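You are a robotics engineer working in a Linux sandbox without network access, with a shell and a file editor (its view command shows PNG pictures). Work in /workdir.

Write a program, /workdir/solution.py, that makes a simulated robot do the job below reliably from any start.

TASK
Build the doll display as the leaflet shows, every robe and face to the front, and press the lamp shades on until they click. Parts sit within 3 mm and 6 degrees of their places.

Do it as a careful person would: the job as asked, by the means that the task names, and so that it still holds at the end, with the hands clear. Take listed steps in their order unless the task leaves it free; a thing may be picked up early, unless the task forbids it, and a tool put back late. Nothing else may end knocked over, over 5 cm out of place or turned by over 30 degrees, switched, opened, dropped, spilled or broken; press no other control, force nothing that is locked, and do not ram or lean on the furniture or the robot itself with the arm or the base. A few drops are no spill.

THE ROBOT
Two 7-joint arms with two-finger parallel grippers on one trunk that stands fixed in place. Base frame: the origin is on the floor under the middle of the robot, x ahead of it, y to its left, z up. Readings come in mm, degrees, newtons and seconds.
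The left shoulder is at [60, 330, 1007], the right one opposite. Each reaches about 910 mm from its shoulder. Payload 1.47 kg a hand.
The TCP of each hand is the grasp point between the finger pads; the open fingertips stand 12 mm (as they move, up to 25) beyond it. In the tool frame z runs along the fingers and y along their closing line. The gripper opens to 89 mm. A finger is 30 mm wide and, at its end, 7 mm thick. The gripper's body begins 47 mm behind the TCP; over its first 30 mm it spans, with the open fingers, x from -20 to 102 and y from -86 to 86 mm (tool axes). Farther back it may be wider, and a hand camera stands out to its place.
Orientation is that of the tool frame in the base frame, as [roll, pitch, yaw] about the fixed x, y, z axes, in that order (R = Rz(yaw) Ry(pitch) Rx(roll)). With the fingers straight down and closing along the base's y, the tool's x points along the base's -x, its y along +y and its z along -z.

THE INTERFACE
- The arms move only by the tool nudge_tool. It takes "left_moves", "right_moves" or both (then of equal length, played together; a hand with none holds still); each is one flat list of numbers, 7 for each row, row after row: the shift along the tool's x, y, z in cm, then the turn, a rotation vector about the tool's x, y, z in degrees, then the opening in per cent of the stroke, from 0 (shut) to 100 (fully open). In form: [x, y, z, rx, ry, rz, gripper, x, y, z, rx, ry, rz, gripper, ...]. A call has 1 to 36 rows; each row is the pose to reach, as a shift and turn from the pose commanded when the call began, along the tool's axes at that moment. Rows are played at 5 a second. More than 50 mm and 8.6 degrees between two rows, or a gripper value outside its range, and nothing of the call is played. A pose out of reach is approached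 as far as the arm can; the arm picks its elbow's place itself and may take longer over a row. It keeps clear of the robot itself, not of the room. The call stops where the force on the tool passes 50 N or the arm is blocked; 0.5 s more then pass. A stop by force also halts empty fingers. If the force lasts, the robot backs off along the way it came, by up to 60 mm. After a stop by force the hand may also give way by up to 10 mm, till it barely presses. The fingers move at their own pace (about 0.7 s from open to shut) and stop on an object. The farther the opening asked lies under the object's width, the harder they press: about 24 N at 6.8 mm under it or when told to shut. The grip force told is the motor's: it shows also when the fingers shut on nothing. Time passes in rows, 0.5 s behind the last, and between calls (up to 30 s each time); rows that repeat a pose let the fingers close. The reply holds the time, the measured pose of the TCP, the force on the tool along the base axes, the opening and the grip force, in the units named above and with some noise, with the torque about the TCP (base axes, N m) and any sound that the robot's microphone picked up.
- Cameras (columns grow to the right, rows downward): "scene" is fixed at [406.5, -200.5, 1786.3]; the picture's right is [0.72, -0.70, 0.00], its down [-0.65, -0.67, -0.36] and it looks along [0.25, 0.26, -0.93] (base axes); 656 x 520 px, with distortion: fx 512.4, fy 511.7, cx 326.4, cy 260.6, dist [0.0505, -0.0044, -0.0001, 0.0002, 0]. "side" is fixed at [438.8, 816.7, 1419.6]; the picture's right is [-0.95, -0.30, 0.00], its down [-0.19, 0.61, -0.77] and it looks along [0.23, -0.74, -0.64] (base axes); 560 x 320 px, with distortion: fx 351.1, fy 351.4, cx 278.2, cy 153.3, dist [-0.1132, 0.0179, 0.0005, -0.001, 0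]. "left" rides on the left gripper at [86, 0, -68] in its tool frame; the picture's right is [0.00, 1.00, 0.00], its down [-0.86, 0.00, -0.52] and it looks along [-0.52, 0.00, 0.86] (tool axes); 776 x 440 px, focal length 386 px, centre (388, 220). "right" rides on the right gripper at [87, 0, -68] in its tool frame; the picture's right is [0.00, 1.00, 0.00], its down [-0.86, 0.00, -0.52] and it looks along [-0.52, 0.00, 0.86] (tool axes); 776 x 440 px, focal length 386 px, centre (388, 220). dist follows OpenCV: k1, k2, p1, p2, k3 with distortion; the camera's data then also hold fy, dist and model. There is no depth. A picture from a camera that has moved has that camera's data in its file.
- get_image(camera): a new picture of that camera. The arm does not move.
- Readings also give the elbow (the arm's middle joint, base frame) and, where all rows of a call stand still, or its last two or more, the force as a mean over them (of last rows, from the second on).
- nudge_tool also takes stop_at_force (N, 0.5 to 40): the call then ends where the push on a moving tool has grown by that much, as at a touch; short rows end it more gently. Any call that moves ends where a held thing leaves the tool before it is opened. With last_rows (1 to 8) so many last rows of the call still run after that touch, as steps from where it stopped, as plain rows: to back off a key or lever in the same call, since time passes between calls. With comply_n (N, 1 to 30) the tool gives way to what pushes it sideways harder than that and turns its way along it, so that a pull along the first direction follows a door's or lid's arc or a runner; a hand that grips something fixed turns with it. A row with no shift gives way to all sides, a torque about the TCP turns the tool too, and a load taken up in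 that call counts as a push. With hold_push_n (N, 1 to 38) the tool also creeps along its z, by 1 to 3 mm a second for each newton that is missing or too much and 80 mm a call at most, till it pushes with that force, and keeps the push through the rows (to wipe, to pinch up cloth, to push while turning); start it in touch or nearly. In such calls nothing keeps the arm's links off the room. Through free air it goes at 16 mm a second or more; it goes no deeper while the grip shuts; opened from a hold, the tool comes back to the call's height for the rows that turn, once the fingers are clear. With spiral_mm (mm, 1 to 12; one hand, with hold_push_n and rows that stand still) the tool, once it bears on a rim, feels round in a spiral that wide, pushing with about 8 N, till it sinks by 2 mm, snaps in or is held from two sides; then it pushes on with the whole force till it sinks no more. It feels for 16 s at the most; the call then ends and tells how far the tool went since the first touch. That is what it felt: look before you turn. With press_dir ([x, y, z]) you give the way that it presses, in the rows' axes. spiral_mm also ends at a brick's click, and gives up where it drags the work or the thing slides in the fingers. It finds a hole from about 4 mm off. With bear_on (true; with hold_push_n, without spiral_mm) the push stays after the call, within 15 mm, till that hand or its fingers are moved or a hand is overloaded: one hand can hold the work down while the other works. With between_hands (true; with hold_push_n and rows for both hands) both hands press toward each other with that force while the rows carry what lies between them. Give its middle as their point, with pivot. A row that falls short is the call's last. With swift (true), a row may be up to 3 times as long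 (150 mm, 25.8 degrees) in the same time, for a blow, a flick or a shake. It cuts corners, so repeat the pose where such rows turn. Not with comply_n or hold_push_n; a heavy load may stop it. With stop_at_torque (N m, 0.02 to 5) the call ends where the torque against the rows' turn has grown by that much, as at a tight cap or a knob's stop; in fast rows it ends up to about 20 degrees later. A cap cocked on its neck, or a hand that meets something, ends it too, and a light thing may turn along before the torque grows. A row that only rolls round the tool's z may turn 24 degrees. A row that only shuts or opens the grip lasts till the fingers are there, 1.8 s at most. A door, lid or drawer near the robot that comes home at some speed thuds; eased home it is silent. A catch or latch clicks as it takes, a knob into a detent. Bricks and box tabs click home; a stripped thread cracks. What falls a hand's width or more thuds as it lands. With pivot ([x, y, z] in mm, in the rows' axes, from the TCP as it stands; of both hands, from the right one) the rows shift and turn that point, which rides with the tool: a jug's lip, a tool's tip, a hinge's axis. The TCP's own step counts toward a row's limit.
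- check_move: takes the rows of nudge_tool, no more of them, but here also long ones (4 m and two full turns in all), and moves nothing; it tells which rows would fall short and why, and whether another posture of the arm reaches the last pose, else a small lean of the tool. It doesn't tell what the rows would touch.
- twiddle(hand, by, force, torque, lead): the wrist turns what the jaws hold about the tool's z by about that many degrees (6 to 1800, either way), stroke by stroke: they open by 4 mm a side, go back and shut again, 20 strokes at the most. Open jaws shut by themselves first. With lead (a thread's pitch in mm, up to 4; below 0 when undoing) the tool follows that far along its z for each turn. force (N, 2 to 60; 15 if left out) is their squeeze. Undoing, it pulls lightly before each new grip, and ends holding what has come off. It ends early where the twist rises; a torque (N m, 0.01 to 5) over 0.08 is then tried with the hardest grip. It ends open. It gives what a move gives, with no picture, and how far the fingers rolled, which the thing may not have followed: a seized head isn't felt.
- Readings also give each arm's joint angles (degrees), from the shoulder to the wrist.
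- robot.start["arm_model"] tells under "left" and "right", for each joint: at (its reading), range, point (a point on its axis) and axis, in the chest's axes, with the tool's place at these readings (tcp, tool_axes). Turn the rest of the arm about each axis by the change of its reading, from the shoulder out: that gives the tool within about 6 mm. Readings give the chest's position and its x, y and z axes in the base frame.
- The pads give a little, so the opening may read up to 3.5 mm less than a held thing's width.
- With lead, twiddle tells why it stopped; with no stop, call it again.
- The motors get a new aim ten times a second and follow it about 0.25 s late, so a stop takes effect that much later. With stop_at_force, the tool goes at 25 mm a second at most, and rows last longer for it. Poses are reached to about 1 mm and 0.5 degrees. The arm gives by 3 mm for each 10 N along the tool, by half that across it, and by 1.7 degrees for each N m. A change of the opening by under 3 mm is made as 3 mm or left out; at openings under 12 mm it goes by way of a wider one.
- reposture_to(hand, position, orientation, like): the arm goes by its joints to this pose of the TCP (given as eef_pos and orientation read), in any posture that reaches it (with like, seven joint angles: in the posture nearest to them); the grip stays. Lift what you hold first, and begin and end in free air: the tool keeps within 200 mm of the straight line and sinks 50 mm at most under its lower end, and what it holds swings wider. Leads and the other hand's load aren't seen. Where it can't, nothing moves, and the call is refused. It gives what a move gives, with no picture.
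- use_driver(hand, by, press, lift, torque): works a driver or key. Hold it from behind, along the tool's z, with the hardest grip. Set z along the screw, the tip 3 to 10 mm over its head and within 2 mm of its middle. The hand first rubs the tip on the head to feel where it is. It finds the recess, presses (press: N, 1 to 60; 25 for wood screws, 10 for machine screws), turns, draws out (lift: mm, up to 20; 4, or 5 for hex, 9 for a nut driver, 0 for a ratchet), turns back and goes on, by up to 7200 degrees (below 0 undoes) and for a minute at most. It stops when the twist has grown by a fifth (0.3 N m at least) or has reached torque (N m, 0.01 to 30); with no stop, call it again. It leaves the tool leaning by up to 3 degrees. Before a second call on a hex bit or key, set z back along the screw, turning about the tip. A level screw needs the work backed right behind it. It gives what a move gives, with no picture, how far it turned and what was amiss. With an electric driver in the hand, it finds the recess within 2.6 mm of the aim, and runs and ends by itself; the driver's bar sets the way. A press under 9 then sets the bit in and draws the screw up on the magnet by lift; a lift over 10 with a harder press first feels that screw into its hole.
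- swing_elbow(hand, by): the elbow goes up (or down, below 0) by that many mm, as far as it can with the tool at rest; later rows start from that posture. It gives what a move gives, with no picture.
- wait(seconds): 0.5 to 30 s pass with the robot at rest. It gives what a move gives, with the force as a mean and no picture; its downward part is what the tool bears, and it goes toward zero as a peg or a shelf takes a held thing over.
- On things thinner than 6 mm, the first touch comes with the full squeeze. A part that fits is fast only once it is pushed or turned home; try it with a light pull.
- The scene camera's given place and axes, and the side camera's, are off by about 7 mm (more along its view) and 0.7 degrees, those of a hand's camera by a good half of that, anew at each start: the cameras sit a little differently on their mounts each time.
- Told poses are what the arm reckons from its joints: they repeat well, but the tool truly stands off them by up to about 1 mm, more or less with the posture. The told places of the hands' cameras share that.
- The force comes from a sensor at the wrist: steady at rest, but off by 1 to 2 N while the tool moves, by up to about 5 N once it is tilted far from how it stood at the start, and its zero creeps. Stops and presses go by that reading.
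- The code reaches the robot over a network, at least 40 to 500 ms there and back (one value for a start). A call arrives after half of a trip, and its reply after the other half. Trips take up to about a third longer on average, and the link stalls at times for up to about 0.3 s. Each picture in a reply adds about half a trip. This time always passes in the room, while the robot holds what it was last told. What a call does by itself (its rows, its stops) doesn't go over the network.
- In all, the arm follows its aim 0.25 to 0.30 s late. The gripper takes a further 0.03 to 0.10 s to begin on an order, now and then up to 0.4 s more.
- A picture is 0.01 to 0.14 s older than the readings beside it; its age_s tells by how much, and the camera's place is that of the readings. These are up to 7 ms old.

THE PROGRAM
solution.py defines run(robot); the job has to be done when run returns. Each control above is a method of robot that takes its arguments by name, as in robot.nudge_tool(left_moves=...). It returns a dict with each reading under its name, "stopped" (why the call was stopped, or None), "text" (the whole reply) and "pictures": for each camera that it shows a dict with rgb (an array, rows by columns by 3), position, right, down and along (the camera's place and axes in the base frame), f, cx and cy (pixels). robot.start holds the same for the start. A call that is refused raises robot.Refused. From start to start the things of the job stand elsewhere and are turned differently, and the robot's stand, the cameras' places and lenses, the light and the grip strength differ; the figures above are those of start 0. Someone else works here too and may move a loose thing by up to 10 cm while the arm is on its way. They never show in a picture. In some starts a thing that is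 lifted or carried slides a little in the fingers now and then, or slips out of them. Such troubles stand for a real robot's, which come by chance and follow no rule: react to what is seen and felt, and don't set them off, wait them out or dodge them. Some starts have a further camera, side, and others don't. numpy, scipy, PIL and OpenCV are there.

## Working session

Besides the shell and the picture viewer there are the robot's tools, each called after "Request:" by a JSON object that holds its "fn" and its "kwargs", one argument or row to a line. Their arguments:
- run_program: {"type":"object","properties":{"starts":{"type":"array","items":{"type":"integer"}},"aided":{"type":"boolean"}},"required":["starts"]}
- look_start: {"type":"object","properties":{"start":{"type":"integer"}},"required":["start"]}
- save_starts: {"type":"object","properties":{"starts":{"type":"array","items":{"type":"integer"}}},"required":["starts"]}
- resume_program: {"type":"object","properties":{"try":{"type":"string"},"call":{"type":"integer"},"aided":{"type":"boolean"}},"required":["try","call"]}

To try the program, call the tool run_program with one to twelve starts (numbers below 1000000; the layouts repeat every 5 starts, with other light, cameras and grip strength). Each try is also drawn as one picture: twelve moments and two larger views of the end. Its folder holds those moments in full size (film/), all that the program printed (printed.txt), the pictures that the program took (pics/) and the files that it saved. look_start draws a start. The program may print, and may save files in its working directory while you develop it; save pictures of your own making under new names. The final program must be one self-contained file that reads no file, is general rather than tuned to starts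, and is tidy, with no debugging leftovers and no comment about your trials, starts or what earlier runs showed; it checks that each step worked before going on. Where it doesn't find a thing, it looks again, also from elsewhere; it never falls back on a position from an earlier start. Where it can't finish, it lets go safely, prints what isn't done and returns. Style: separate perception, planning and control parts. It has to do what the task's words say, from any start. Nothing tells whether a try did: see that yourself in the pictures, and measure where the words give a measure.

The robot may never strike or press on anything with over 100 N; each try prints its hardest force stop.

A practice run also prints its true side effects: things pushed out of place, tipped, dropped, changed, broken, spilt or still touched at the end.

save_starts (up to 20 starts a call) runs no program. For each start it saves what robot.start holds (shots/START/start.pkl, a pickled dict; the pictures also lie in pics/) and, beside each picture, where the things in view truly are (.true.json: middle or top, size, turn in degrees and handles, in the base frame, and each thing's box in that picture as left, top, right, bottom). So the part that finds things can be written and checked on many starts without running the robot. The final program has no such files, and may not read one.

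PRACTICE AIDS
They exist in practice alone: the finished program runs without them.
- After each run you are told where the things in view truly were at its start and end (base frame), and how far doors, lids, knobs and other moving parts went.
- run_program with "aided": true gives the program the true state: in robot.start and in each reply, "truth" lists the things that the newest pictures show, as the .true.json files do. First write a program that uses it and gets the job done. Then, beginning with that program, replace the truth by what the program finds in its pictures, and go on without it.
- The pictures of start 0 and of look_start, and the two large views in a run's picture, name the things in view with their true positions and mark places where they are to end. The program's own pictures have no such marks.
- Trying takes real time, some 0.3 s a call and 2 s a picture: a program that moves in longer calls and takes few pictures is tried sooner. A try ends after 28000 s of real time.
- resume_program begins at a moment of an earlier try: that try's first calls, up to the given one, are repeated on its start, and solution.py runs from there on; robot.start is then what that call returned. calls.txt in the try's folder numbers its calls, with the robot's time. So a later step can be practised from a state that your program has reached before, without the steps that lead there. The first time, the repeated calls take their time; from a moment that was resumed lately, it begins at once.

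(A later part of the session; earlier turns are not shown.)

```bash
cd /workdir && wc -l src/*.py && cat src/0_head.py src/1_solids.py src/2_kit.py
```

```text
   77 src/0_head.py
  130 src/1_solids.py
  207 src/2_kit.py
  332 src/3_fit.py
  144 src/4_scene.py
  227 src/5_plan.py
  299 src/6_control.py
 1416 total
"""Builds the doll display of the leaflet with two arms and their hand cameras.

Lengths are in mm and angles in degrees. A thing's frame has its origin under its middle, x to its back,
y to the left as seen from the front, and z up.
"""
import itertools
from dataclasses import dataclass
from functools import cached_property, lru_cache

import cv2
import numpy as np
from scipy.ndimage import gaussian_filter1d, maximum_filter1d
from scipy.spatial import ConvexHull
from scipy.spatial.transform import Rotation

# ------------------------------------------------------------------------------------------------ geometry

UP = np.array([0., 0., 1.])


def unit(v):
    v = np.asarray(v, float)
    return v / np.maximum(np.linalg.norm(v, axis=-1, keepdims=True), 1e-9)


def wrap(angle, period=360.):
    return (angle + period / 2) % period - period / 2


def rotation(axes, *angles):
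    """Rotation matrices for angles (numbers or arrays) about the named axes, as scipy names them."""
    return Rotation.from_euler(axes, np.stack(np.broadcast_arrays(*angles), axis=-1), degrees=True).as_matrix()


class Pose:
    """A place and a rotation. a @ b chains two poses; a(points) maps points."""

    def __init__(self, p=(0, 0, 0), R=None):
        self.p = np.array(p, float)
        self.R = np.eye(3) if R is None else np.array(R, float)

    @staticmethod
    def upright(p, yaw=0.):
        return Pose(p, rotation('xyz', 0, 0, yaw))

    def __matmul__(self, other):
        return Pose(self(other.p), self.R @ other.R)

    def __call__(self, points):
        return np.asarray(points, float) @ self.R.T + self.p

    def inverse(self):
        return Pose(-self.R.T @ self.p, self.R.T)

    def shifted(self, by):
        return Pose(self.p + by, self.R)

    def turned(self, rotvec, about):
        """This pose after a turn (a rotation vector in the outer axes) about a point."""
        turn = Rotation.from_rotvec(np.array(rotvec, float), degrees=True).as_matrix()
        return Pose(about + turn @ (self.p - about), turn @ self.R)

    def turn_to(self, other):
        return Rotation.from_matrix(other.R @ self.R.T).as_rotvec(degrees=True)

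    def toward(self, other, share):
        return self.turned(share * self.turn_to(other), self.p).shifted(share * (other.p - self.p))

    @property
    def yaw(self):
        return np.degrees(np.arctan2(self.R[1, 0] - self.R[0, 1], self.R[0, 0] + self.R[1, 1]))

    @property
    def tilt(self):
        return np.degrees(np.arccos(np.clip(self.R[2, 2], -1, 1)))


def ring(radius, z, at=(0, 0), count=40):
    """A closed level circle, counter-clockwise."""
    angle = np.linspace(0, 2 * np.pi, count + 1)
    return np.c_[at[0] + radius * np.cos(angle), at[1] + radius * np.sin(angle), np.full(count + 1, z)]


FACINGS = unit(np.concatenate([ring(np.cos(e), np.sin(e), count=16)[:-1] for e in np.radians([-60, -30, 0, 15, 30, 60])]
                              + [[UP, -UP]]))
ANY, DARK, LIGHT, RED = np.zeros(3), unit([-1, -1, -1]), unit([1, 1, 1]), unit([2, -1, -1])


class Solid:
    """A convex piece. tone: the colour direction in which its outline stands out (None: it isn't traced)."""

    def __init__(self, points, paint=None, tone=ANY):
        self.points, self.paint, self.tone = np.asarray(points, float), paint, tone
        self.centre = (self.points.min(0) + self.points.max(0)) / 2
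        self.radius = np.linalg.norm(self.points - self.centre, axis=1).max()
        self.normals = FACINGS
        if len(self.points) <= 40:
            self.normals = np.unique(ConvexHull(self.points).equations[:, :3].round(5), axis=0)
        self.offsets = (self.points @ self.normals.T).max(0)

    def distance(self, points):
        return (points @ self.normals.T - self.offsets).max(-1)

    def crossing(self, origins, ways, grow=0.):
        """How far along their ways lines enter and leave the piece, grown by so many mm."""
        rate = ways @ self.normals.T
        at = (self.offsets + grow - origins @ self.normals.T) / np.where(np.abs(rate) < 1e-9, 1e-9, rate)
        return np.where(rate <= -1e-9, at, -np.inf).max(-1), np.where(rate > -1e-9, at, np.inf).min(-1)

    def surface(self, spacing):
        """Points spread over the piece's faces, and the normals there."""
        hull, random = ConvexHull(self.points), np.random.default_rng(0)
        corners = self.points[hull.simplices]
        area = np.cumsum(np.linalg.norm(np.cross(corners[:, 1] - corners[:, 0], corners[:, 2] - corners[:, 0]), axis=1)) / 2
        faces = np.searchsorted(area, np.arange(0, area[-1], spacing ** 2))
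        return np.einsum('nk,nkc->nc', random.dirichlet([1, 1, 1], len(faces)), corners[faces]), hull.equations[faces, :3]


class Mark:
    """A painted edge or a rim. Seen from outside, the side that has the tone lies left of its points' way."""

    def __init__(self, points, normals, tone):
        self.points, self.tone = np.asarray(points, float), tone
        self.normals = np.broadcast_to(unit(normals), self.points.shape)


class Shape:
    """Solids and marks. white tells which points of the surface are painted over in white."""

    def __init__(self, solids, marks=(), white=None):
        self.solids, self.marks, self.white = list(solids), list(marks), white
        self.points = np.concatenate([piece.points for piece in self.solids + self.marks])
        self.centre = (self.points.min(0) + self.points.max(0)) / 2
        self.radius = np.linalg.norm(self.points - self.centre, axis=1).max()
        self.height = self.points[:, 2].max()

    def distance(self, points):
        return np.min([solid.distance(points) for solid in self.solids], axis=0)

    def hides(self, pose, eye, points, grow=0., own=None):
        """Which points the shape hides from the eye.

        For the shape's own outline, own names each point's piece; it is also lost before another of its paint.
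        """
        back = pose.inverse()
        eye, points = back(eye), back(points)
        rays, length, hidden = unit(points - eye), np.linalg.norm(points - eye, axis=1), np.zeros(len(points), bool)
        to = self.centre - eye
        if not np.any(to @ to - (rays @ to) ** 2 < (self.radius + 2) ** 2):
            return hidden
        own = np.full(len(points), -1) if own is None else own
        paints = np.array([solid.paint for solid in self.solids] + [''] * (len(self.marks) + 1))[own]
        for index, solid in enumerate(self.solids):
            to = solid.centre - eye
            near = (to @ to - (rays @ to) ** 2 < (solid.radius + 2) ** 2) & (own != index)
            if near.any():
                alike = paints[near] == solid.paint
                enter, leave = solid.crossing(eye, rays[near], np.where(alike, 0.1, grow)[:, None])
                hidden[near] |= (enter < leave) & (leave > 0) & (alike | (enter < length[near] - 0.5))
        return hidden

    @cached_property
    def spots(self):
        """Some 200 points of the painted outer surface: places, normals and paints."""
        solids = [solid for solid in self.solids if solid.paint]
        spacing = np.sqrt(sum(ConvexHull(solid.points).area for solid in solids) / 240)
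        samples = [solid.surface(spacing) for solid in solids]
        points, normals = (np.concatenate(part) for part in zip(*samples))
        paints = np.repeat([PAINTS.index(solid.paint) for solid in solids], [len(places) for places, _ in samples])
        if self.white:
            paints[self.white(points)] = PAINTS.index('white')
        outer = self.distance(points + 0.2 * normals) > -0.6
        return points[outer], normals[outer], paints[outer]


def assembly(bodies):
    """One shape from several, each at its pose."""
    return Shape([Solid(pose(solid.points), solid.paint, solid.tone) for shape, pose in bodies for solid in shape.solids],
                 [Mark(pose(mark.points), mark.normals @ pose.R.T, mark.tone) for shape, pose in bodies for mark in shape.marks])


def lathe(profile, paint=None, tone=ANY, at=(0, 0), count=40):
    return Solid(np.concatenate([ring(r, z, at, count)[:-1] for r, z in profile]), paint, tone)


def arc(radius, z, rise, start=-87, end=87):
    """The profile of an upright ellipsoid between two latitudes."""
    return [(radius * np.cos(e), z + rise * np.sin(e)) for e in np.radians(np.linspace(start, end, (end - start) // 8))]


def box(x, y, z, paint=None, tone=ANY):
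    return Solid(list(itertools.product(x, y, z)), paint, tone)


def frame(x, y, z, tone):
    """A level rectangle whose inside has the tone."""
    return Mark([(x[i], y[j], z) for i, j in ((0, 0), (1, 0), (1, 1), (0, 1), (0, 0))], UP, tone)


def motif(radius, z, rise, half, tone):
    """A mark on an ellipsoid's front, from the (longitude, latitude) of its right half, taken upward."""
    whole = np.radians([(-a, e) for a, e in half[::-1]] + half)
    a, e = (np.interp(np.arange(0, len(whole) - 0.9, 0.2), np.arange(len(whole)), v) for v in whole.T)
    ways = np.c_[-np.cos(e) * np.cos(a), -np.cos(e) * np.sin(a), np.sin(e)]
    return Mark(ways * [radius, radius, rise] + [0, 0, z], ways / [radius, radius, rise], tone)


# ------------------------------------------------------------------------------------------------ the kit

TABLE = 740.
SPINS = 40  # steps in which a turn about a thing's axis is planned


def peg(radius, z, at, tone=unit([0, 1, 0.3])):
    return lathe([(radius, z), (radius, z + 8), (radius - 0.9, z + 11.1)], 'wood', tone, at, 16)


def dais_shape():
    solids = [box((-80, 80), (-150, 150), (0, 18), 'black', DARK), box((-76, -12), (-95, 95), (17, 18.5), 'red', None)]
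    solids += [peg(3.85, 18, (-46, y)) for y in (-60, 0, 60)] + [peg(4.9, 18.3, (26, y), LIGHT) for y in (-75, 75)]
    marks = [frame((-76, -12), (-95, 95), 18.5, RED)]
    marks += [frame((64.9, 71.1), (y - 43.2, y + 43.2), 18, DARK) for y in (-90, 0, 90)]
    marks += [frame((-59.45, -32.55), (y - 13.45, y + 13.45), 18, ANY) for y in (-122, 122)]
    return Shape(solids, marks)


def step_shape():
    return Shape([box((-27.8, 27.8), (-134.8, 134.8), (0, 39.1), 'red', RED)] + [peg(3.7, 39.1, (0, y)) for y in (-42, 42)],
                 [Mark(ring(4.5, 39.1, (0, y), 16), UP, DARK) for y in (-110, 110)])


def body_shape(paint, radius, height, top, collar):
    """A dome with a hole on top; collar gives the latitude and the spread of each of the robe's V-shaped edges."""
    waist, rise = height / 4, 0.75 * height
    profile = [(0.92 * radius, 0), (0.97 * radius, 0.04 * height), (0.992 * radius, 0.12 * height)]
    profile += arc(radius, waist, 1.025 * rise, 0, int(np.degrees(np.arccos(4.2 / radius))))
    marks = [motif(radius, waist, rise, [(0, low), (wide, 70), (wide - 4.5, 77)], side * unit([0, 1, 1]))
             for (low, wide), side in zip(collar, (1, -1, 1))]

    def white(points):
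        longitude = np.degrees(np.abs(np.arctan2(points[:, 1], -points[:, 0])))
        latitude = np.degrees(np.arcsin(np.clip((points[:, 2] - waist) / rise, -1, 1)))
        low, wide = collar[0]
        return (longitude < wide * np.minimum(1, (latitude - low) / (70 - low))) | ((longitude < 22) & (np.abs(latitude + 5) < 13))

    return Shape([lathe(profile, paint)], marks + [Mark(ring(4.15, top, count=20), UP, DARK)], white)


def head_shape(headgear, marks=()):
    hairline = [(0, -70), (45, -58), (70, -32), (75.5, -10), (71.8, 6), (60.8, 24), (40, 39.5), (20, 45.8), (0, 48.3)]

    def white(points):
        radius = np.hypot(points[:, 0], points[:, 1])
        longitude, latitude = np.degrees([np.arctan2(points[:, 1], -points[:, 0]), np.arctan2(points[:, 2] - 26.5, radius)])
        return (np.hypot(longitude / 74, (latitude + 11) / 59.5) < 1) & (radius > 4.5)

    return Shape([lathe(arc(12.5, 26.5, 12.75), 'black'), lathe([(2.6, 0), (4, 3), (4, 15)], 'wood', count=16), *headgear],
                 [motif(12.5, 26.5, 12.75, hairline, LIGHT), *marks], white)


def crown_shape():
    star = ring(1, 49.2, count=12)
    star[:, :2] *= np.where(np.arange(13) % 2, 9, 12.1)[:, None]
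    return head_shape([lathe([(5, 38), (11.5, 49.2)], 'gold', None, count=12)], [Mark(star, UP, unit([1, 0.8, 0]))])


def stem_shape():
    return Shape([lathe([(2.8, 0), (4.2, 3), (4.2, 12)], 'black', count=16),
                  lathe([(11.85, 12), (11.85, 15.3), (5.8, 18)], 'black', DARK),
                  lathe([(5.8, 18), (5.8, 55)], 'black', count=24),
                  lathe([(5.8, 55), (9.85, 60.4), (9.85, 62.6)], 'black'),
                  lathe([(2.8, 62.6), (2.8, 69.6), (2.3, 72.1)], 'gold', unit([1, 0.7, -0.5]), count=16)])


def shade_shape():
    profile = [(9.6, 0), (14, 4), (15.8, 8), (17.1, 12), (17.4, 16.5), (17.45, 21), (16.3, 25), (13.6, 29.5), (12.6, 33)]
    return Shape([lathe(profile, 'white'), lathe([(11.45, 33), (11.45, 35.2)], 'black')])


def leaf_shape():
    panel = [(-39.3, 3.2), (39.3, 3.2), (39.3, 151.8), (-39.3, 151.8), (-39.3, 3.2)]
    marks = [Mark([(2.8 * side, y, z) for y, z in panel[::side]], [side, 0, 0], unit([1, 0.6, -0.3])) for side in (-1, 1)]
    return Shape([box((-2.8, 2.8), (-42.5, 42.5), (0, 155), 'gold', DARK)], marks)


def tree_shape(paint, tone):
    """A pot and a crown, on which the blossoms or fruits lie in a golden spiral."""
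    turns = rotation('ZY', 107 - 137.5 * np.arange(20), np.degrees(np.arccos(0.91 - 0.0435 * np.arange(20))))
    marks = [Mark(turn[:, 2] * [19.9, 19.9, 22.1] + 46 * UP + ring(2.2, 0, count=10) @ turn.T, turn[:, 2], unit(tone))
             for turn in turns]
    return Shape([box((-13, 13), (-13, 13), (0, 21.3), 'wood'), lathe([(2.5, 21.3), (2.5, 34)], 'black', count=12),
                  lathe([(2.5, 31), (16.7, 38.2)] + arc(18.45, 46.2, 22.45, 0), paint)], marks)


def block_shape(x, y, height):
    return Shape([box((-x, x), (-y, y), (0, height), 'wood')], [frame((-x, x), (-y, y), height, LIGHT)])


@dataclass(frozen=True, eq=False)
class Kind:
    """What is known of a sort of thing."""
    shape: Shape
    symmetry: int = 1          # so many turns about its axis serve alike
    width: float = 0           # between the pads
    girth: float = 0           # what the open fingers have to pass
    bites: tuple = ()          # height on its axis, corner of the pad (1: the camera's side), distance from the pad's edges
    spins: range = range(SPINS)  # the hand's headings that suit its sides
    tilt: float = 45           # the hand's lean that shows it best
    entry: float = 0           # how far it slides into or onto its seat
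    keyed: bool = False        # whether its seat takes it only when turned right
    play: tuple = (0.5, 0.5)   # how far it may lean where it stands, about its x and y
    holes: tuple = ()          # of a holder: where things stand in it


def body_kind(paint, large):
    if large:
        shape = body_shape(paint, 25.9, 47, 46.35, [(35.9, 49.5), (47.6, 31.5), (53, 22.6)])
        return Kind(shape, width=50.5, girth=52, bites=((11.75, -1, 6.7),), entry=11)
    shape = body_shape(paint, 21.9, 40, 39, [(29.8, 57), (43.1, 36.5), (49.8, 26.2)])
    return Kind(shape, width=43, girth=44, bites=((10, -1, 5.5),), entry=11)


def head_kind(shape):
    return Kind(shape, width=24.5, girth=26, bites=((26.5, -1, 6),), entry=15, play=(1.5, 1.5))


def tree_kind(paint, tone):
    return Kind(tree_shape(paint, tone), 4, 37.2, 42, ((46, -1, 12),), tilt=40, entry=8, keyed=True)


BARE_HEAD = head_kind(head_shape([lathe(arc(4.7, 41.3, 4.7), 'black', DARK, count=16)]))
HATTED_HEAD = head_kind(head_shape([lathe([(7.5, 37), (5.1, 45)], 'black', DARK, count=20),
                                    box((5.4, 6.8), (-3.2, 3.2), (40, 62.1), 'black', DARK)]))
STEP = Kind(step_shape(), 2, 56, 58, ((24, -1, 12),), range(SPINS // 4, SPINS, SPINS // 2), entry=11.5, keyed=True)
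STEM = Kind(stem_shape(), SPINS, 12, 24, ((40, 1, 5),), tilt=40, entry=12, play=(1.5, 1.5))
SHADE = Kind(shade_shape(), SPINS, 34.4, 35, ((18.5, -1, 10),), entry=9.5)
LEAF = Kind(leaf_shape(), 2, 85.5, 86, ((143, -1, 7), (149, -1, 4)), range(0, SPINS, SPINS // 2), 35, 12, True, (0.5, 4))

# The things that parts stand on or in; they stay where they are. A holder's holes come in the order in which it is packed.
FIXTURES = {
    'dais': Kind(dais_shape()),
    'rack': Kind(block_shape(52.5, 68.6, 22), holes=tuple(
        Pose((0, y, 6), rotation('xyz', 0, lean, 90)) for y, lean in ((-38.6, -3), (51.1, 3), (6.1, 3)))),
    'head block': Kind(block_shape(45, 75, 24), holes=tuple(
        Pose((x, y, 9)) for x, y in ((-26, -28), (-26, 28), (26, 56), (26, 0), (26, -56)))),
    'stem block': Kind(block_shape(25, 55, 22), holes=(Pose((0, -28, 10)), Pose((0, 28, 10)))),
}

# The leaflet's steps in their order: the part, its kind, its holder, what it goes on, and where.
LEAFLET = [
    ('step', STEP, None, 'dais', (26, 0, 18)),
    ('blue body', body_kind('blue', True), None, 'step', (0, 42, 39.1)),
    ('purple body', body_kind('purple', True), None, 'step', (0, -42, 39.1)),
    ('hatted head', HATTED_HEAD, 'head block', 'blue body', (0, 0, 31.5)),
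    ('crowned head', head_kind(crown_shape()), 'head block', 'purple body', (0, 0, 31.5)),
    ('right stem', STEM, 'stem block', 'step', (0, -110, 27.1)),
    ('left stem', STEM, 'stem block', 'step', (0, 110, 27.1)),
    ('left shade', SHADE, None, 'left stem', (0, 0, 62.6)),
    ('right shade', SHADE, None, 'right stem', (0, 0, 62.6)),
    ('right leaf', LEAF, 'rack', 'dais', (68, -90, 6)),
    ('left leaf', LEAF, 'rack', 'dais', (68, 90, 6)),
    ('middle leaf', LEAF, 'rack', 'dais', (68, 0, 6)),
    ('pink body', body_kind('pink', False), None, 'dais', (-46, 60, 18.5)),
    ('yellow body', body_kind('yellow', False), None, 'dais', (-46, 0, 18.5)),
    ('green body', body_kind('green', False), None, 'dais', (-46, -60, 18.5)),
    ('left bare head', BARE_HEAD, 'head block', 'pink body', (0, 0, 24.3)),
    ('middle bare head', BARE_HEAD, 'head block', 'yellow body', (0, 0, 24.3)),
    ('right bare head', BARE_HEAD, 'head block', 'green body', (0, 0, 24.3)),
    ('green tree', tree_kind('green', (1, 0, -0.3)), None, 'dais', (-46, 122, 10)),
    ('pink tree', tree_kind('pink', (0, 1, 0.7)), None, 'dais', (-46, -122, 10)),
]


# ------------------------------------------------------------------------------------------------ the hand

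def fingertip(width):
    """How far beyond the TCP the fingers end at an opening."""
    return np.sqrt(55 ** 2 - (width / 2 - 8.93) ** 2) - 29.76


def slab(half, y, root, end, round_off):
    """A layer of a finger, with rounded corners at its end."""
    corner = [(half - round_off * (1 - np.cos(a)), end - round_off * (1 - np.sin(a))) for a in np.radians([0, 30, 60, 90])]
    return Solid([(side * x, face, z) for x, z in corner + [(half, root)] for side in (-1, 1) for face in y], 'black', DARK)


@lru_cache(200)
def fingers_shape(width):
    """Both fingers in the tool frame: pad, plate, bar and knuckle."""
    tip, solids = fingertip(width), []
    for side in (-1, 1):
        def layer(inner, outer):
            return side * (width / 2 + inner), side * (width / 2 + outer)
        solids += [slab(14.7, layer(0, 1.8), tip - 40, tip - 0.9, 2.8), slab(15.85, layer(1.8, 6.9), tip - 38, tip, 3.2),
                   slab(7.7, layer(6.9, 13.9), tip - 40, tip - 8.5, 4), box((-19, 19), layer(2, 24), (tip - 56, tip - 35), 'black', None)]
    return Shape(solids)


@lru_cache(200)
def hand_cloud(width, whole=True):
    """Points all over the whole hand, or only its fingers, in the tool frame."""
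    def tapered(*levels):
        return Solid([(i * x, j * y, z) for x, y, z in levels for i in (-1, 1) for j in (-1, 1)])
    fingers = fingers_shape(width).solids
    bulk = [tapered((20, width / 2 + 25, fingertip(width) - 45), (22, width / 2 + 44, -62), (22, width / 2 + 44, -76)),
            tapered((23, 54, -45), (40, 46, -150)), box((-56, -30), (-18, 18), (-119, -79)),
            box((20, 109), (-17, 17), (-100, -63)), lathe([(44, -150), (44, -280)], count=12)] if whole else []
    return np.concatenate([solid.points for solid in fingers + bulk] + [solid.surface(6)[0] for solid in fingers]
                          + [solid.surface(14)[0] for solid in bulk]).astype(np.float32)


def leaning(heading, tilt):
    """The hand's rotation with its fingers tilted from straight down toward a heading, the camera on the upper side."""
    return rotation('ZY', heading, -np.asarray(tilt)) @ np.diag([1., -1, -1])
```

```bash
cd /workdir && cat src/3_fit.py src/4_scene.py
```

```text
# ------------------------------------------------------------------------------------------------ perception

# Each paint's looks beside the table's grey: (red - green) and (blue - green) over brightness, and log brightness.
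SWATCHES = [('grey', 0, 0, 0), ('grey', 0, 0, -0.35), ('black', 0.05, -0.02, -0.8), ('black', 0.1, -0.08, -1.4),
            ('white', 0.03, -0.01, 0.4), ('white', 0.07, -0.07, 0.15), ('red', 0.68, 0.02, 0), ('red', 0.62, 0, -0.7),
            ('red', 0.42, 0, 0.25), ('pink', 0.38, 0.11, 0.2), ('pink', 0.33, 0.1, -0.25), ('wood', 0.24, -0.22, 0.05),
            ('wood', 0.28, -0.24, -0.55), ('gold', 0.28, -0.44, -0.3), ('gold', 0.2, -0.45, 0.25), ('yellow', 0.21, -0.64, 0.1),
            ('blue', -0.15, 0.45, -0.5), ('purple', 0.25, 0.52, -0.3), ('green', -0.42, -0.3, -0.5)]
PAINTS = sorted({paint for paint, *_ in SWATCHES})
UNSEEN, EXPLAINED = len(PAINTS), len(PAINTS) + 1


def in_workspace(points):
    """Whether points lie over the part of the table that the arms can work on."""
    return np.all((points[..., :2] > (485, -560)) & (points[..., :2] < (930, 660)), axis=-1)


class View:
    """A hand camera's picture. The camera's axes are x right, y down and z along; the fingers ride in front of it."""

    def __init__(self, picture, tool, mount, width):
        self.picture, self.tool, self.width = picture, tool, width
        self.rgb = np.asarray(picture['rgb'], np.float32)
        self.f, self.centre = picture['f'], np.array([picture['cx'], picture['cy']]) - 0.5
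        self.size = np.array(self.rgb.shape[1::-1])
        self.camera, self.riders = tool @ mount, [(fingers_shape(round(width, 1)), tool)]

    def remounted(self, mount):
        return View(self.picture, self.tool, mount, self.width)

    def shows(self, point, border=0):
        return (point - self.camera.p) @ self.camera.R[:, 2] > 20 and self.contains(self.project(point), border)

    def project(self, points):
        local = (points - self.camera.p) @ self.camera.R
        return self.centre + self.f * local[..., :2] / np.maximum(local[..., 2:], 1.)

    def at_height(self, pixels, z):
        flat = (pixels - self.centre) / self.f
        rays = np.c_[flat, np.ones(len(flat))] @ self.camera.R.T
        return self.camera.p + rays * ((z - self.camera.p[2]) / np.minimum(rays[:, 2], -1e-3))[:, None]

    def contains(self, pixels, border=3):
        return np.all((pixels > border) & (pixels < self.size - 1 - border), axis=-1)

    def sample(self, pixels):
        grid = pixels.astype(np.float32)
        return cv2.remap(self.rgb, grid[..., 0], grid[..., 1], cv2.INTER_LINEAR, borderMode=cv2.BORDER_REPLICATE)

    def cover(self, shape, pose, grow=2):
        """The pixels that a shape covers."""
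        mask = np.zeros(self.rgb.shape[:2], np.uint8)
        for solid in shape.solids:
            outline = cv2.convexHull(self.project(pose(solid.points)).clip(-9999, 9999).astype(np.int32))
            cv2.fillConvexPoly(mask, outline, 1)
        return cv2.dilate(mask, np.ones((2 * grow + 1,) * 2, np.uint8)) > 0

    @cached_property
    def paints(self):
        """Each pixel's paint, judged against the grey of the table. The wooden floor counts as grey."""
        pixels = np.mgrid[4:self.size[0]:8, 4:self.size[1]:8].reshape(2, -1).T
        colours = self.rgb[pixels[:, 1], pixels[:, 0]]
        plain = (np.ptp(colours, axis=1) < 0.25 * colours.max(1)) & (colours.max(1) > 90)
        table = plain & in_workspace(self.at_height(pixels, TABLE))
        grey = np.median(colours[table], axis=0) if table.sum() > 30 else np.full(3, 140.)
        relative = (cv2.blur(self.rgb, (3, 3)) + 2) / grey.astype(np.float32)
        red, green, blue = cv2.split(relative)
        bright = np.maximum(np.maximum(red, green), blue)
        warm, cool, level = (red - green) / bright, (blue - green) / bright, np.log(bright)
        nearest = np.argmin([(warm - w) ** 2 + (cool - c) ** 2 + 0.1 * (level - l) ** 2 for _, w, c, l in SWATCHES], axis=0)
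        paints = np.array([PAINTS.index(paint) for paint, *_ in SWATCHES], np.uint8)[nearest]
        wood = np.argwhere(paints == PAINTS.index('wood'))
        paints[tuple(wood[~in_workspace(self.at_height(wood[:, ::-1], TABLE))].T)] = PAINTS.index('grey')
        for shape, pose in self.riders:
            paints[self.cover(shape, pose)] = UNSEEN
        return paints

    def unexplained(self, bodies):
        """The paints without those that the given shapes account for."""
        paints = self.paints.copy()
        for shape, pose in bodies:
            paints[self.cover(shape, pose) & np.isin(paints, shape.spots[2])] = EXPLAINED
        return paints


def likeness(shape, places, turns, views, images):
    """For each pose, how well the paints in the views agree with the shape's (0 to 1), and how much of it they show."""
    points, normals, paints = shape.spots
    credit = np.tile(0.5 * np.isin(np.arange(EXPLAINED + 1), paints), (len(points), 1))
    credit[np.arange(len(points)), paints] = 1
    points, normals = points @ turns.transpose(0, 2, 1) + places[:, None], normals @ turns.transpose(0, 2, 1)
    total = seen = shown = 0
    for view, image in zip(views, images):
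        facing = np.maximum(np.einsum('hnc,hc->hn', normals, unit(view.camera.p - points[:, 0])), 0)
        pixels = view.project(points)
        inside = view.contains(pixels, 0)
        u, v = np.moveaxis(np.rint(pixels * inside[..., None]).astype(int), -1, 0)
        found = image[v, u]
        weight = facing * inside * (found != UNSEEN) / facing.sum(1, keepdims=True)
        total = total + np.sum(weight * credit[np.arange(len(paints)), found], axis=1)
        seen, shown = seen + weight.sum(1), np.maximum(shown, weight.sum(1))
    return total / np.maximum(seen, 0.6), shown


def spread(pixels, spacing):
    """Even samples along a polyline, as (segment, share of it); those at its sharp corners are left out."""
    steps = np.diff(pixels, axis=0)
    lengths = np.linalg.norm(steps, axis=1)
    ends = np.r_[0, np.cumsum(lengths)]
    at = np.arange(spacing / 2, min(ends[-1], 6000), spacing)
    segment, before, after = (np.clip(np.searchsorted(ends, at + d) - 1, 0, len(steps) - 1) for d in (0, -1.5, 1.5))
    smooth = np.sum(unit(steps[before]) * unit(steps[after]), axis=1) > 0.6
    return segment[smooth], ((at - ends[segment]) / np.maximum(lengths[segment], 1e-9))[smooth]


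class Outline:
    """The edges of a shape that a view should show: points on the shape, outward normals in the picture, tones."""

    def __init__(self, shape, pose, view, blockers=(), spacing=3.):
        rows, first, eye = [np.zeros((0, 9))], 0, view.camera.p
        everywhere = pose(shape.points)
        for index, piece in enumerate(shape.solids + shape.marks):
            start, first = first, first + len(piece.points)
            points = everywhere[start:first]
            if piece.tone is None or ((points - eye) @ view.camera.R[:, 2]).min() < 10:
                continue
            pixels = view.project(points)
            if isinstance(piece, Solid):
                order = cv2.convexHull(pixels.astype(np.float32), clockwise=True, returnPoints=False)[:, 0]
                order, facing = np.r_[order, order[0]], np.ones(len(points), bool)
            else:
                order = np.arange(len(points))
                facing = np.sum(piece.normals @ pose.R.T * unit(eye - points), axis=1) > 0.25
                if not facing.any():
                    continue
            segment, share = spread(pixels[order], spacing)
            a, b = order[segment], order[segment + 1]
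            way = unit(pixels[b] - pixels[a])
            rows.append(np.c_[start + a, start + b, share, -way[:, 1], way[:, 0], np.full(len(a), index),
                              np.tile(piece.tone, (len(a), 1))][facing[a]])
        rows = np.concatenate(rows)
        a, b, share = rows[:, 0].astype(int), rows[:, 1].astype(int), rows[:, 2:3]
        points = shape.points[a] * (1 - share) + shape.points[b] * share
        world = pose(points)
        seen = view.contains(view.project(world))
        seen[seen] &= ~shape.hides(pose, eye, world[seen], -0.8, rows[seen, 5].astype(int))
        for other, other_pose in list(blockers) + [rider for rider in view.riders if rider[0] is not shape]:
            seen[seen] &= ~other.hides(other_pose, eye, world[seen], 0.8)
        self.view, self.points, self.rows = view, points[seen], rows[seen]
        self.normals, self.tones = rows[seen, 3:5], rows[seen, 6:]

    def across(self, pose):
        """Where the points fall, in pixels along their normals."""
        return np.sum(self.view.project(pose(self.points)) * self.normals, axis=1)

    def edge_strength(self, pose, reach):
        """How strong an edge of the right tone lies at each half pixel along each normal."""
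        offsets = np.arange(-reach, reach + 0.01, 0.5)
        lines = self.view.project(pose(self.points))[:, None] + offsets[:, None] * self.normals[:, None]
        sideways = self.normals[:, None, ::-1] * [1, -1]
        colours = sum(self.view.sample(lines + k * sideways) for k in (-1, 0, 1)) / 3
        inward = -2 * gaussian_filter1d(colours, 1.2, axis=1, order=1)
        size = np.linalg.norm(inward, axis=2)
        toned = np.einsum('nsc,nc->ns', inward, self.tones)
        return np.where(self.tones.any(1)[:, None], np.clip(2.5 * toned, 0, size), size)


def nearest_edges(strength, reach, width):
    """Offset (px) and strength of the most telling edge on each search line."""
    offsets = np.arange(-reach, reach + 0.01, 0.5)
    before, here, after = strength[:, :-2], strength[:, 1:-1], strength[:, 2:]
    merit = np.where((here > before) & (here >= after), here / (here + 12) * np.exp(-(offsets[1:-1] / width) ** 2 / 2), 0)
    best = merit.argmax(1)[:, None]
    before, here, after = (np.take_along_axis(v, best, 1)[:, 0] for v in (before, here, after))
    shift = np.clip(0.25 * (before - after) / np.minimum(before - 2 * here + after, -1e-6), -0.25, 0.25)
    return offsets[best[:, 0] + 1] + shift, np.where(merit.max(1) > 0, here, 0)


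class Fit:
    """The pose at which a shape's edges lie on those in the views.

    slack is how far the guess may be off, along and about the given axes, with turns about a point of the shape.
    score is the share of the edge samples that were met, count their number.
    """

    def __init__(self, shape, guess, views, slack, blockers=(), axes=np.eye(3), pivot=None):
        self.guess, self.slack, self.axes, self.blockers = guess, np.array(slack, float), axes, blockers
        self.sights = [(shape, view) for view in views]
        self.pivot = guess(shape.centre if pivot is None else pivot)
        self.state = np.zeros(len(slack))
        for breadth in (1., 0.25):
            self.search(breadth)
        for width in (2., 1.2, 0.7):
            self.refine(width)

    @property
    def pose(self):
        return self.pose_at(self.state)

    def pose_at(self, state):
        move = state * self.slack
        return self.guess.turned(self.axes @ move[3:6], self.pivot).shifted(self.axes @ move[:3])

    def sighted_at(self, state):
        """The pose to be drawn in each view."""
        return [self.pose_at(state)] * len(self.sights)

    def linearise(self, spacing):
        """The outlines with their poses, and how their samples move with the state."""
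        steps = np.r_[np.zeros((1, len(self.state))), 1e-3 * np.eye(len(self.state))]
        outlines, slopes = [], [np.zeros((0, len(self.state)))]
        for (shape, view), poses in zip(self.sights, zip(*(self.sighted_at(self.state + step) for step in steps))):
            outline = Outline(shape, poses[0], view, self.blockers, spacing * max(1., shape.radius / 70))
            if len(outline.points):
                places = np.array([outline.across(pose) for pose in poses])
                outlines.append((outline, poses[0]))
                slopes.append(1e3 * (places[1:] - places[0]).T)
        return outlines, np.concatenate(slopes)

    def search(self, breadth):
        """A random search over the slack that narrows in on the best overlap with strong edges."""
        outlines, slopes = self.linearise(4.5)
        if not outlines:
            return
        extent = breadth * np.percentile(np.linalg.norm(slopes, axis=1), 90)
        reach = int(np.clip(1.5 * extent + 3, 4, 90))
        strength = np.concatenate([outline.edge_strength(pose, reach) for outline, pose in outlines])
        strength = (strength / (strength + 12)).astype(np.float32)
        strength[:, [0, -1]] = 0
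        random, lines = np.random.default_rng(0), np.arange(len(strength))
        tries, scatter = np.zeros((1, 6)), 0.7 * breadth
        for count in (1500, 600, 600, 600):
            tries = np.r_[tries, random.choice(tries, count) + scatter * random.normal(size=(count, 6))]
            blur = max(1., 0.25 * extent * scatter / breadth)
            table = gaussian_filter1d(maximum_filter1d(strength, 2 * int(blur) + 1, axis=1), blur, axis=1)
            columns = np.clip(np.rint(2 * (tries @ slopes.T + reach)), 0, 4 * reach).astype(int)
            merit = table[lines, columns].mean(1) - 0.004 * np.sum((tries + self.state) ** 2, axis=1)
            tries, scatter = tries[np.argsort(-merit)[:20]], 0.35 * scatter
        self.state = self.state + tries[0]

    def refine(self, width):
        """A robust least-squares step onto the edges within about width pixels."""
        self.outlines, slopes = self.linearise(3.)
        self.score = self.count = 0
        if not self.outlines:
            return
        strength = np.concatenate([outline.edge_strength(pose, 6) for outline, pose in self.outlines])
        offsets, strength = nearest_edges(strength, 6, 1.5 * width)
        step = np.zeros(len(self.state))
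        for _ in range(5):
            weights = strength ** 2 / (strength ** 2 + 100) / (1 + ((offsets - slopes @ step) / width) ** 2) ** 2
            normal = slopes.T @ (weights[:, None] * slopes) + np.eye(len(step))
            step = np.linalg.solve(normal, slopes.T @ (weights * offsets) - self.state)
        self.state = self.state + step
        met = (np.abs(offsets - slopes @ step) < 1.) & (strength > 4)
        self.score, self.count = met.mean(), int(met.sum())
        self.spread = self.slack * np.sqrt(np.diag(np.linalg.inv(normal)))


class MountFit(Fit):
    """A camera's mount, refined on its own fingers and on a thing that it saw from several places."""

    def __init__(self, hand_view, shape, guess, views):
        self.guess, self.pivot, self.axes, self.blockers = guess, guess.p, np.eye(3), ()
        self.slack, self.state = np.array([4, 4, 4, 0.1, 0.1, 1, 2, 2, 2, 0.5, 0.5, 0.5]), np.zeros(12)
        self.sights = [(hand_view.riders[0][0], hand_view)] * 3 + [(shape, view) for view in views]
        for width in (3., 2., 2., 1.2, 0.7, 0.7):
            self.refine(width)
        self.mount = hand_view.camera @ self.error(self.state)

    def error(self, state):
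        move = (state * self.slack)[6:]
        return Pose(move[:3], rotation('xyz', *move[3:]))

    def sighted_at(self, state):
        back, poses = self.error(state).inverse(), [Pose()] * 3 + [self.pose_at(state)] * (len(self.sights) - 3)
        return [view.camera @ back @ view.camera.inverse() @ pose for (_, view), pose in zip(self.sights, poses)]


def fingers_view(views):
    """A view in the tool frame in which the background of several pictures is washed out, and the mount that fits it."""
    picture = dict(views[0].picture, rgb=np.percentile([view.rgb for view in views], 75, axis=0))
    view = View(picture, Pose(), views[0].tool.inverse() @ views[0].camera, views[0].width)
    for slack in (7, 2):
        seen = Fit(view.riders[0][0], Pose(), [view], [slack] * 3 + [0.5] * 3, pivot=view.camera.p).pose
        view = view.remounted(seen.inverse() @ view.camera)
    return view


def best_spin(shape, pose, views, blockers):
    """The pose turned about its own axis so that the shape's edges agree best with the views."""
    def merit(turned):
        outlines = [Outline(shape, turned, view, blockers, 2.) for view in views]
        strength = np.concatenate([[]] + [o.edge_strength(turned, 2)[:, 2:-2].max(1) for o in outlines if len(o.points)])
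        return np.sum(strength / (strength + 15) - 0.4)
    return max((pose @ Pose.upright((0, 0, 0), spin) for spin in range(0, 360, 8)), key=merit)


def propose(shape, views, known, level, lying, count=3):
    """Likely poses of a shape, best first, from the paints that the known shapes leave unexplained.

    Its lowest point is sought near the given level: either upright, or lying in any way.
    """
    random, images = np.random.default_rng(0), [view.unexplained(known) for view in views]
    main = np.bincount(shape.spots[2]).argmax()
    seeds = np.concatenate([view.at_height(2. * np.argwhere(image[::2, ::2] == main)[:, ::-1],
                                           level + (12 if lying else shape.centre[2]))
                            for view, image in zip(views, images)])
    seeds = seeds[in_workspace(seeds)]
    if not len(seeds):
        return []
    cells = np.unique(np.rint(seeds[:, :2] / 4), axis=0) * 4
    # A try is x and y of the middle, height of the lowest point, heading, lean and spin.
    tries = np.c_[random.choice(cells, 2500), np.full(2500, level), random.uniform(0, 360, (2500, 3)) * [1, 0.5 * lying, lying]]
    scatter = np.array([0.4 * shape.radius] * 2 + [12 * lying, 40, 25 * lying, 60 * lying])
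    corners = shape.points[ConvexHull(shape.points).vertices][::1 + len(shape.points) // 300] - shape.centre
    for _ in range(6):
        turns = rotation('ZYZ', *tries[:, 3:].T)
        places = np.c_[tries[:, :2], np.maximum(tries[:, 2], level) - (turns[:, 2] @ corners.T).min(1)] - turns @ shape.centre
        merit = likeness(shape, places, turns, views, images)[0] * in_workspace(tries)
        order, leaders = np.argsort(-merit), []
        while len(order) and len(leaders) < count + 2:
            near = np.linalg.norm(tries[order, :2] - tries[order[0], :2], axis=1) < min(shape.radius, 30)
            leaders.append(order[near][:6])
            order = order[~near]
        best = [(merit[group[0]], Pose(places[group[0]], turns[group[0]])) for group in leaders]
        tries = tries[np.concatenate(leaders)]
        tries = np.r_[tries, random.choice(tries, 700) + scatter * random.normal(size=(700, 6))]
        scatter = 0.55 * scatter
    return [pose for merit, pose in best[:count] if merit > 0.35]


class Thing:
    """A thing in the room. Its pose is kept relative to its base: a thing that bears it, an arm, or None for the floor."""

    def __init__(self, name, kind, holder=None, support=None, seat=None):
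        self.name, self.kind, self.shape = name, kind, kind.shape
        self.holder, self.support, self.seat = holder, support, seat
        self.base = self.local = None

    @property
    def known(self):
        return self.local is not None and (not isinstance(self.base, Thing) or self.base.known)

    @property
    def held(self):
        return self.base is not None and not isinstance(self.base, Thing)

    @property
    def pose(self):
        return self.local if self.base is None else self.base.pose @ self.local

    @property
    def home(self):
        """Where the leaflet wants it. It faces halfway between its support's front and the display's."""
        base = self.support.pose
        front = self.support.home.yaw if self.support.support else base.yaw
        off = wrap(base.yaw - front, 360 / self.support.kind.symmetry)
        return Pose.upright((base @ Pose.upright((0, 0, 0), front + off - base.yaw))(self.seat), front + off / 2)

    def put(self, pose, base):
        self.base, self.local = base, pose if base is None else base.pose.inverse() @ pose

    def rests_on(self, other):
        return isinstance(self.base, Thing) and (self.base is other or self.base.rests_on(other))

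    def misfit(self):
        """How far it is from its home: sideways, upward, in lean and in turn."""
        off = self.home.inverse() @ self.pose
        turn = 0 if self.kind.symmetry == SPINS else wrap(off.yaw, 360 / self.kind.symmetry)
        return np.hypot(*off.p[:2]), off.p[2], off.tilt, turn


class Scene:
    """Where the things are, as far as the pictures have shown."""
    SURE = 0.6  # the share of its edges that a thing has to show

    def __init__(self):
        self.things = {name: Thing(name, kind) for name, kind in FIXTURES.items()}
        holes = {name: iter(kind.holes) for name, kind in FIXTURES.items()}
        for name, kind, holder, support, seat in LEAFLET:
            thing = self.things[name] = Thing(name, kind, self.things.get(holder), self.things[support], seat)
            if holder:
                thing.base, thing.local = thing.holder, next(holes[holder])
        self.dais, self.parts = self.things['dais'], [self.things[name] for name, *_ in LEAFLET]

    def bodies(self, without=None, bearing=True):
        """The shapes and poses of the known things, less one of them and, unless bearing, what it bears."""
        return [(thing.shape, thing.pose) for thing in self.things.values()
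                if thing.known and thing is not without and (bearing or not thing.rests_on(without))]

    def held_by(self, arm):
        return next((thing for thing in self.parts if thing.base is arm), None)

    def load(self, thing, pose=Pose()):
        """A thing's shape and those of all that it bears, each with its pose."""
        return [(thing.shape, pose)] + [body for other in self.things.values() if other.base is thing and other.local
                                        for body in self.load(other, pose @ other.local)]

    @staticmethod
    def best_views(shape, pose, views, count=4):
        """The nearest views that have a shape at this pose in sight."""
        middle = pose(shape.centre)
        views = [view for view in views if view.shows(middle, -0.7 * shape.radius if shape.radius > 45 else 5)]
        return sorted(views, key=lambda view: np.linalg.norm(view.camera.p - middle))[:count]

    def fit(self, thing, shape, guess, views, reach=3., rise=1., play=None):
        """A pose near a guess: within about reach sideways, rise upward and play in lean."""
        turn = min(10., np.degrees(reach / shape.radius))
        if guess.tilt > 20:
            return Fit(shape, guess, views, [reach] * 3 + [turn, turn, 3 * turn], self.bodies(thing), guess.R)
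        slack = [reach, reach, rise, *(play or thing.kind.play), turn]
        return Fit(shape, guess, views, slack, self.bodies(thing), guess.R, (0, 0, 0))

    def accept(self, thing, fit):
        sure = fit.score > self.SURE and fit.count >= 20
        if sure:
            thing.put(fit.pose, thing.base)
        return sure

    def track(self, thing, views, **slack):
        """Corrects a thing's pose by the views; tells whether they show it there."""
        return self.accept(thing, self.fit(thing, thing.shape, thing.pose, views, **slack))

    def track_held(self, thing, view):
        """The same for a thing in the fingers."""
        height = thing.pose.inverse()(view.tool.p + 8 * view.tool.R[:, 2])[2]
        lean = 4 if thing.shape.radius < 45 else 1
        slack = [2.5, 1, 2.5, lean, 1.5 * lean, lean]
        return self.accept(thing, Fit(thing.shape, thing.pose, [view], slack, (), view.tool.R, (0, 0, height)))

    def respin(self, thing, views):
        """Finds out anew which way a small thing faces."""
        if thing.shape.marks and thing.shape.radius < 45:
            thing.put(best_spin(thing.shape, thing.pose, views, self.bodies(thing)), thing.base)

    def merit(self, thing, shape, pose, reach, views):
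        """How well the views agree with a shape near a guess (0 to 1), and the pose at which they do."""
        views = self.best_views(shape, pose, views)
        if not views:
            return 0, pose
        pose = self.fit(thing, shape, pose, views, reach).pose
        if shape.marks and shape.radius < 45:
            pose = best_spin(shape, pose, views[:3], self.bodies(thing))
        fit = self.fit(thing, shape, pose, views, reach / 3)
        return fit.score * min(1., fit.count / 30), fit.pose

    def guesses(self, thing, shape, last, views):
        """Groups of (pose, base) at which a thing may be, each with how far it may be off; the likelier groups first."""
        if last:
            yield [last], 2.5
        known, rough = self.bodies(thing), 4 + shape.radius / 15
        if thing.holder and thing.holder.known:
            taken = [other.pose.p for other in self.parts if other.known and other.base is thing.holder]
            holes = [thing.holder.pose @ hole for hole in thing.holder.kind.holes]
            yield [(hole, thing.holder) for hole in holes if all(np.linalg.norm(p - hole.p) > 15 for p in taken)], 2.5
        if not thing.holder:
            turns = (0, 180) if thing.support is None else (0,)
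            yield [(pose @ Pose.upright((0, 0, 0), turn), None) for pose in propose(shape, views, known, TABLE, False) for turn in turns], rough
        if thing.support:
            yield [(pose, None) for pose in propose(shape, views, known, TABLE, True)], rough

    def find(self, thing, views):
        """Looks for a thing where it was, then all over the views; tells whether it was found."""
        load = self.load(thing)
        shape = assembly(load) if len(load) > 1 else thing.shape
        last, thing.local = (thing.pose, thing.base) if thing.known else None, None
        found = [(self.SURE, None, None)]
        for group, reach in self.guesses(thing, shape, last, views):
            found += [(*self.merit(thing, shape, pose, reach, views), base) for pose, base in group]
            merit, pose, base = max(found, key=lambda entry: entry[0])
            if merit > 0.7:
                break
        if pose:
            thing.put(pose, base)
        return pose is not None
```

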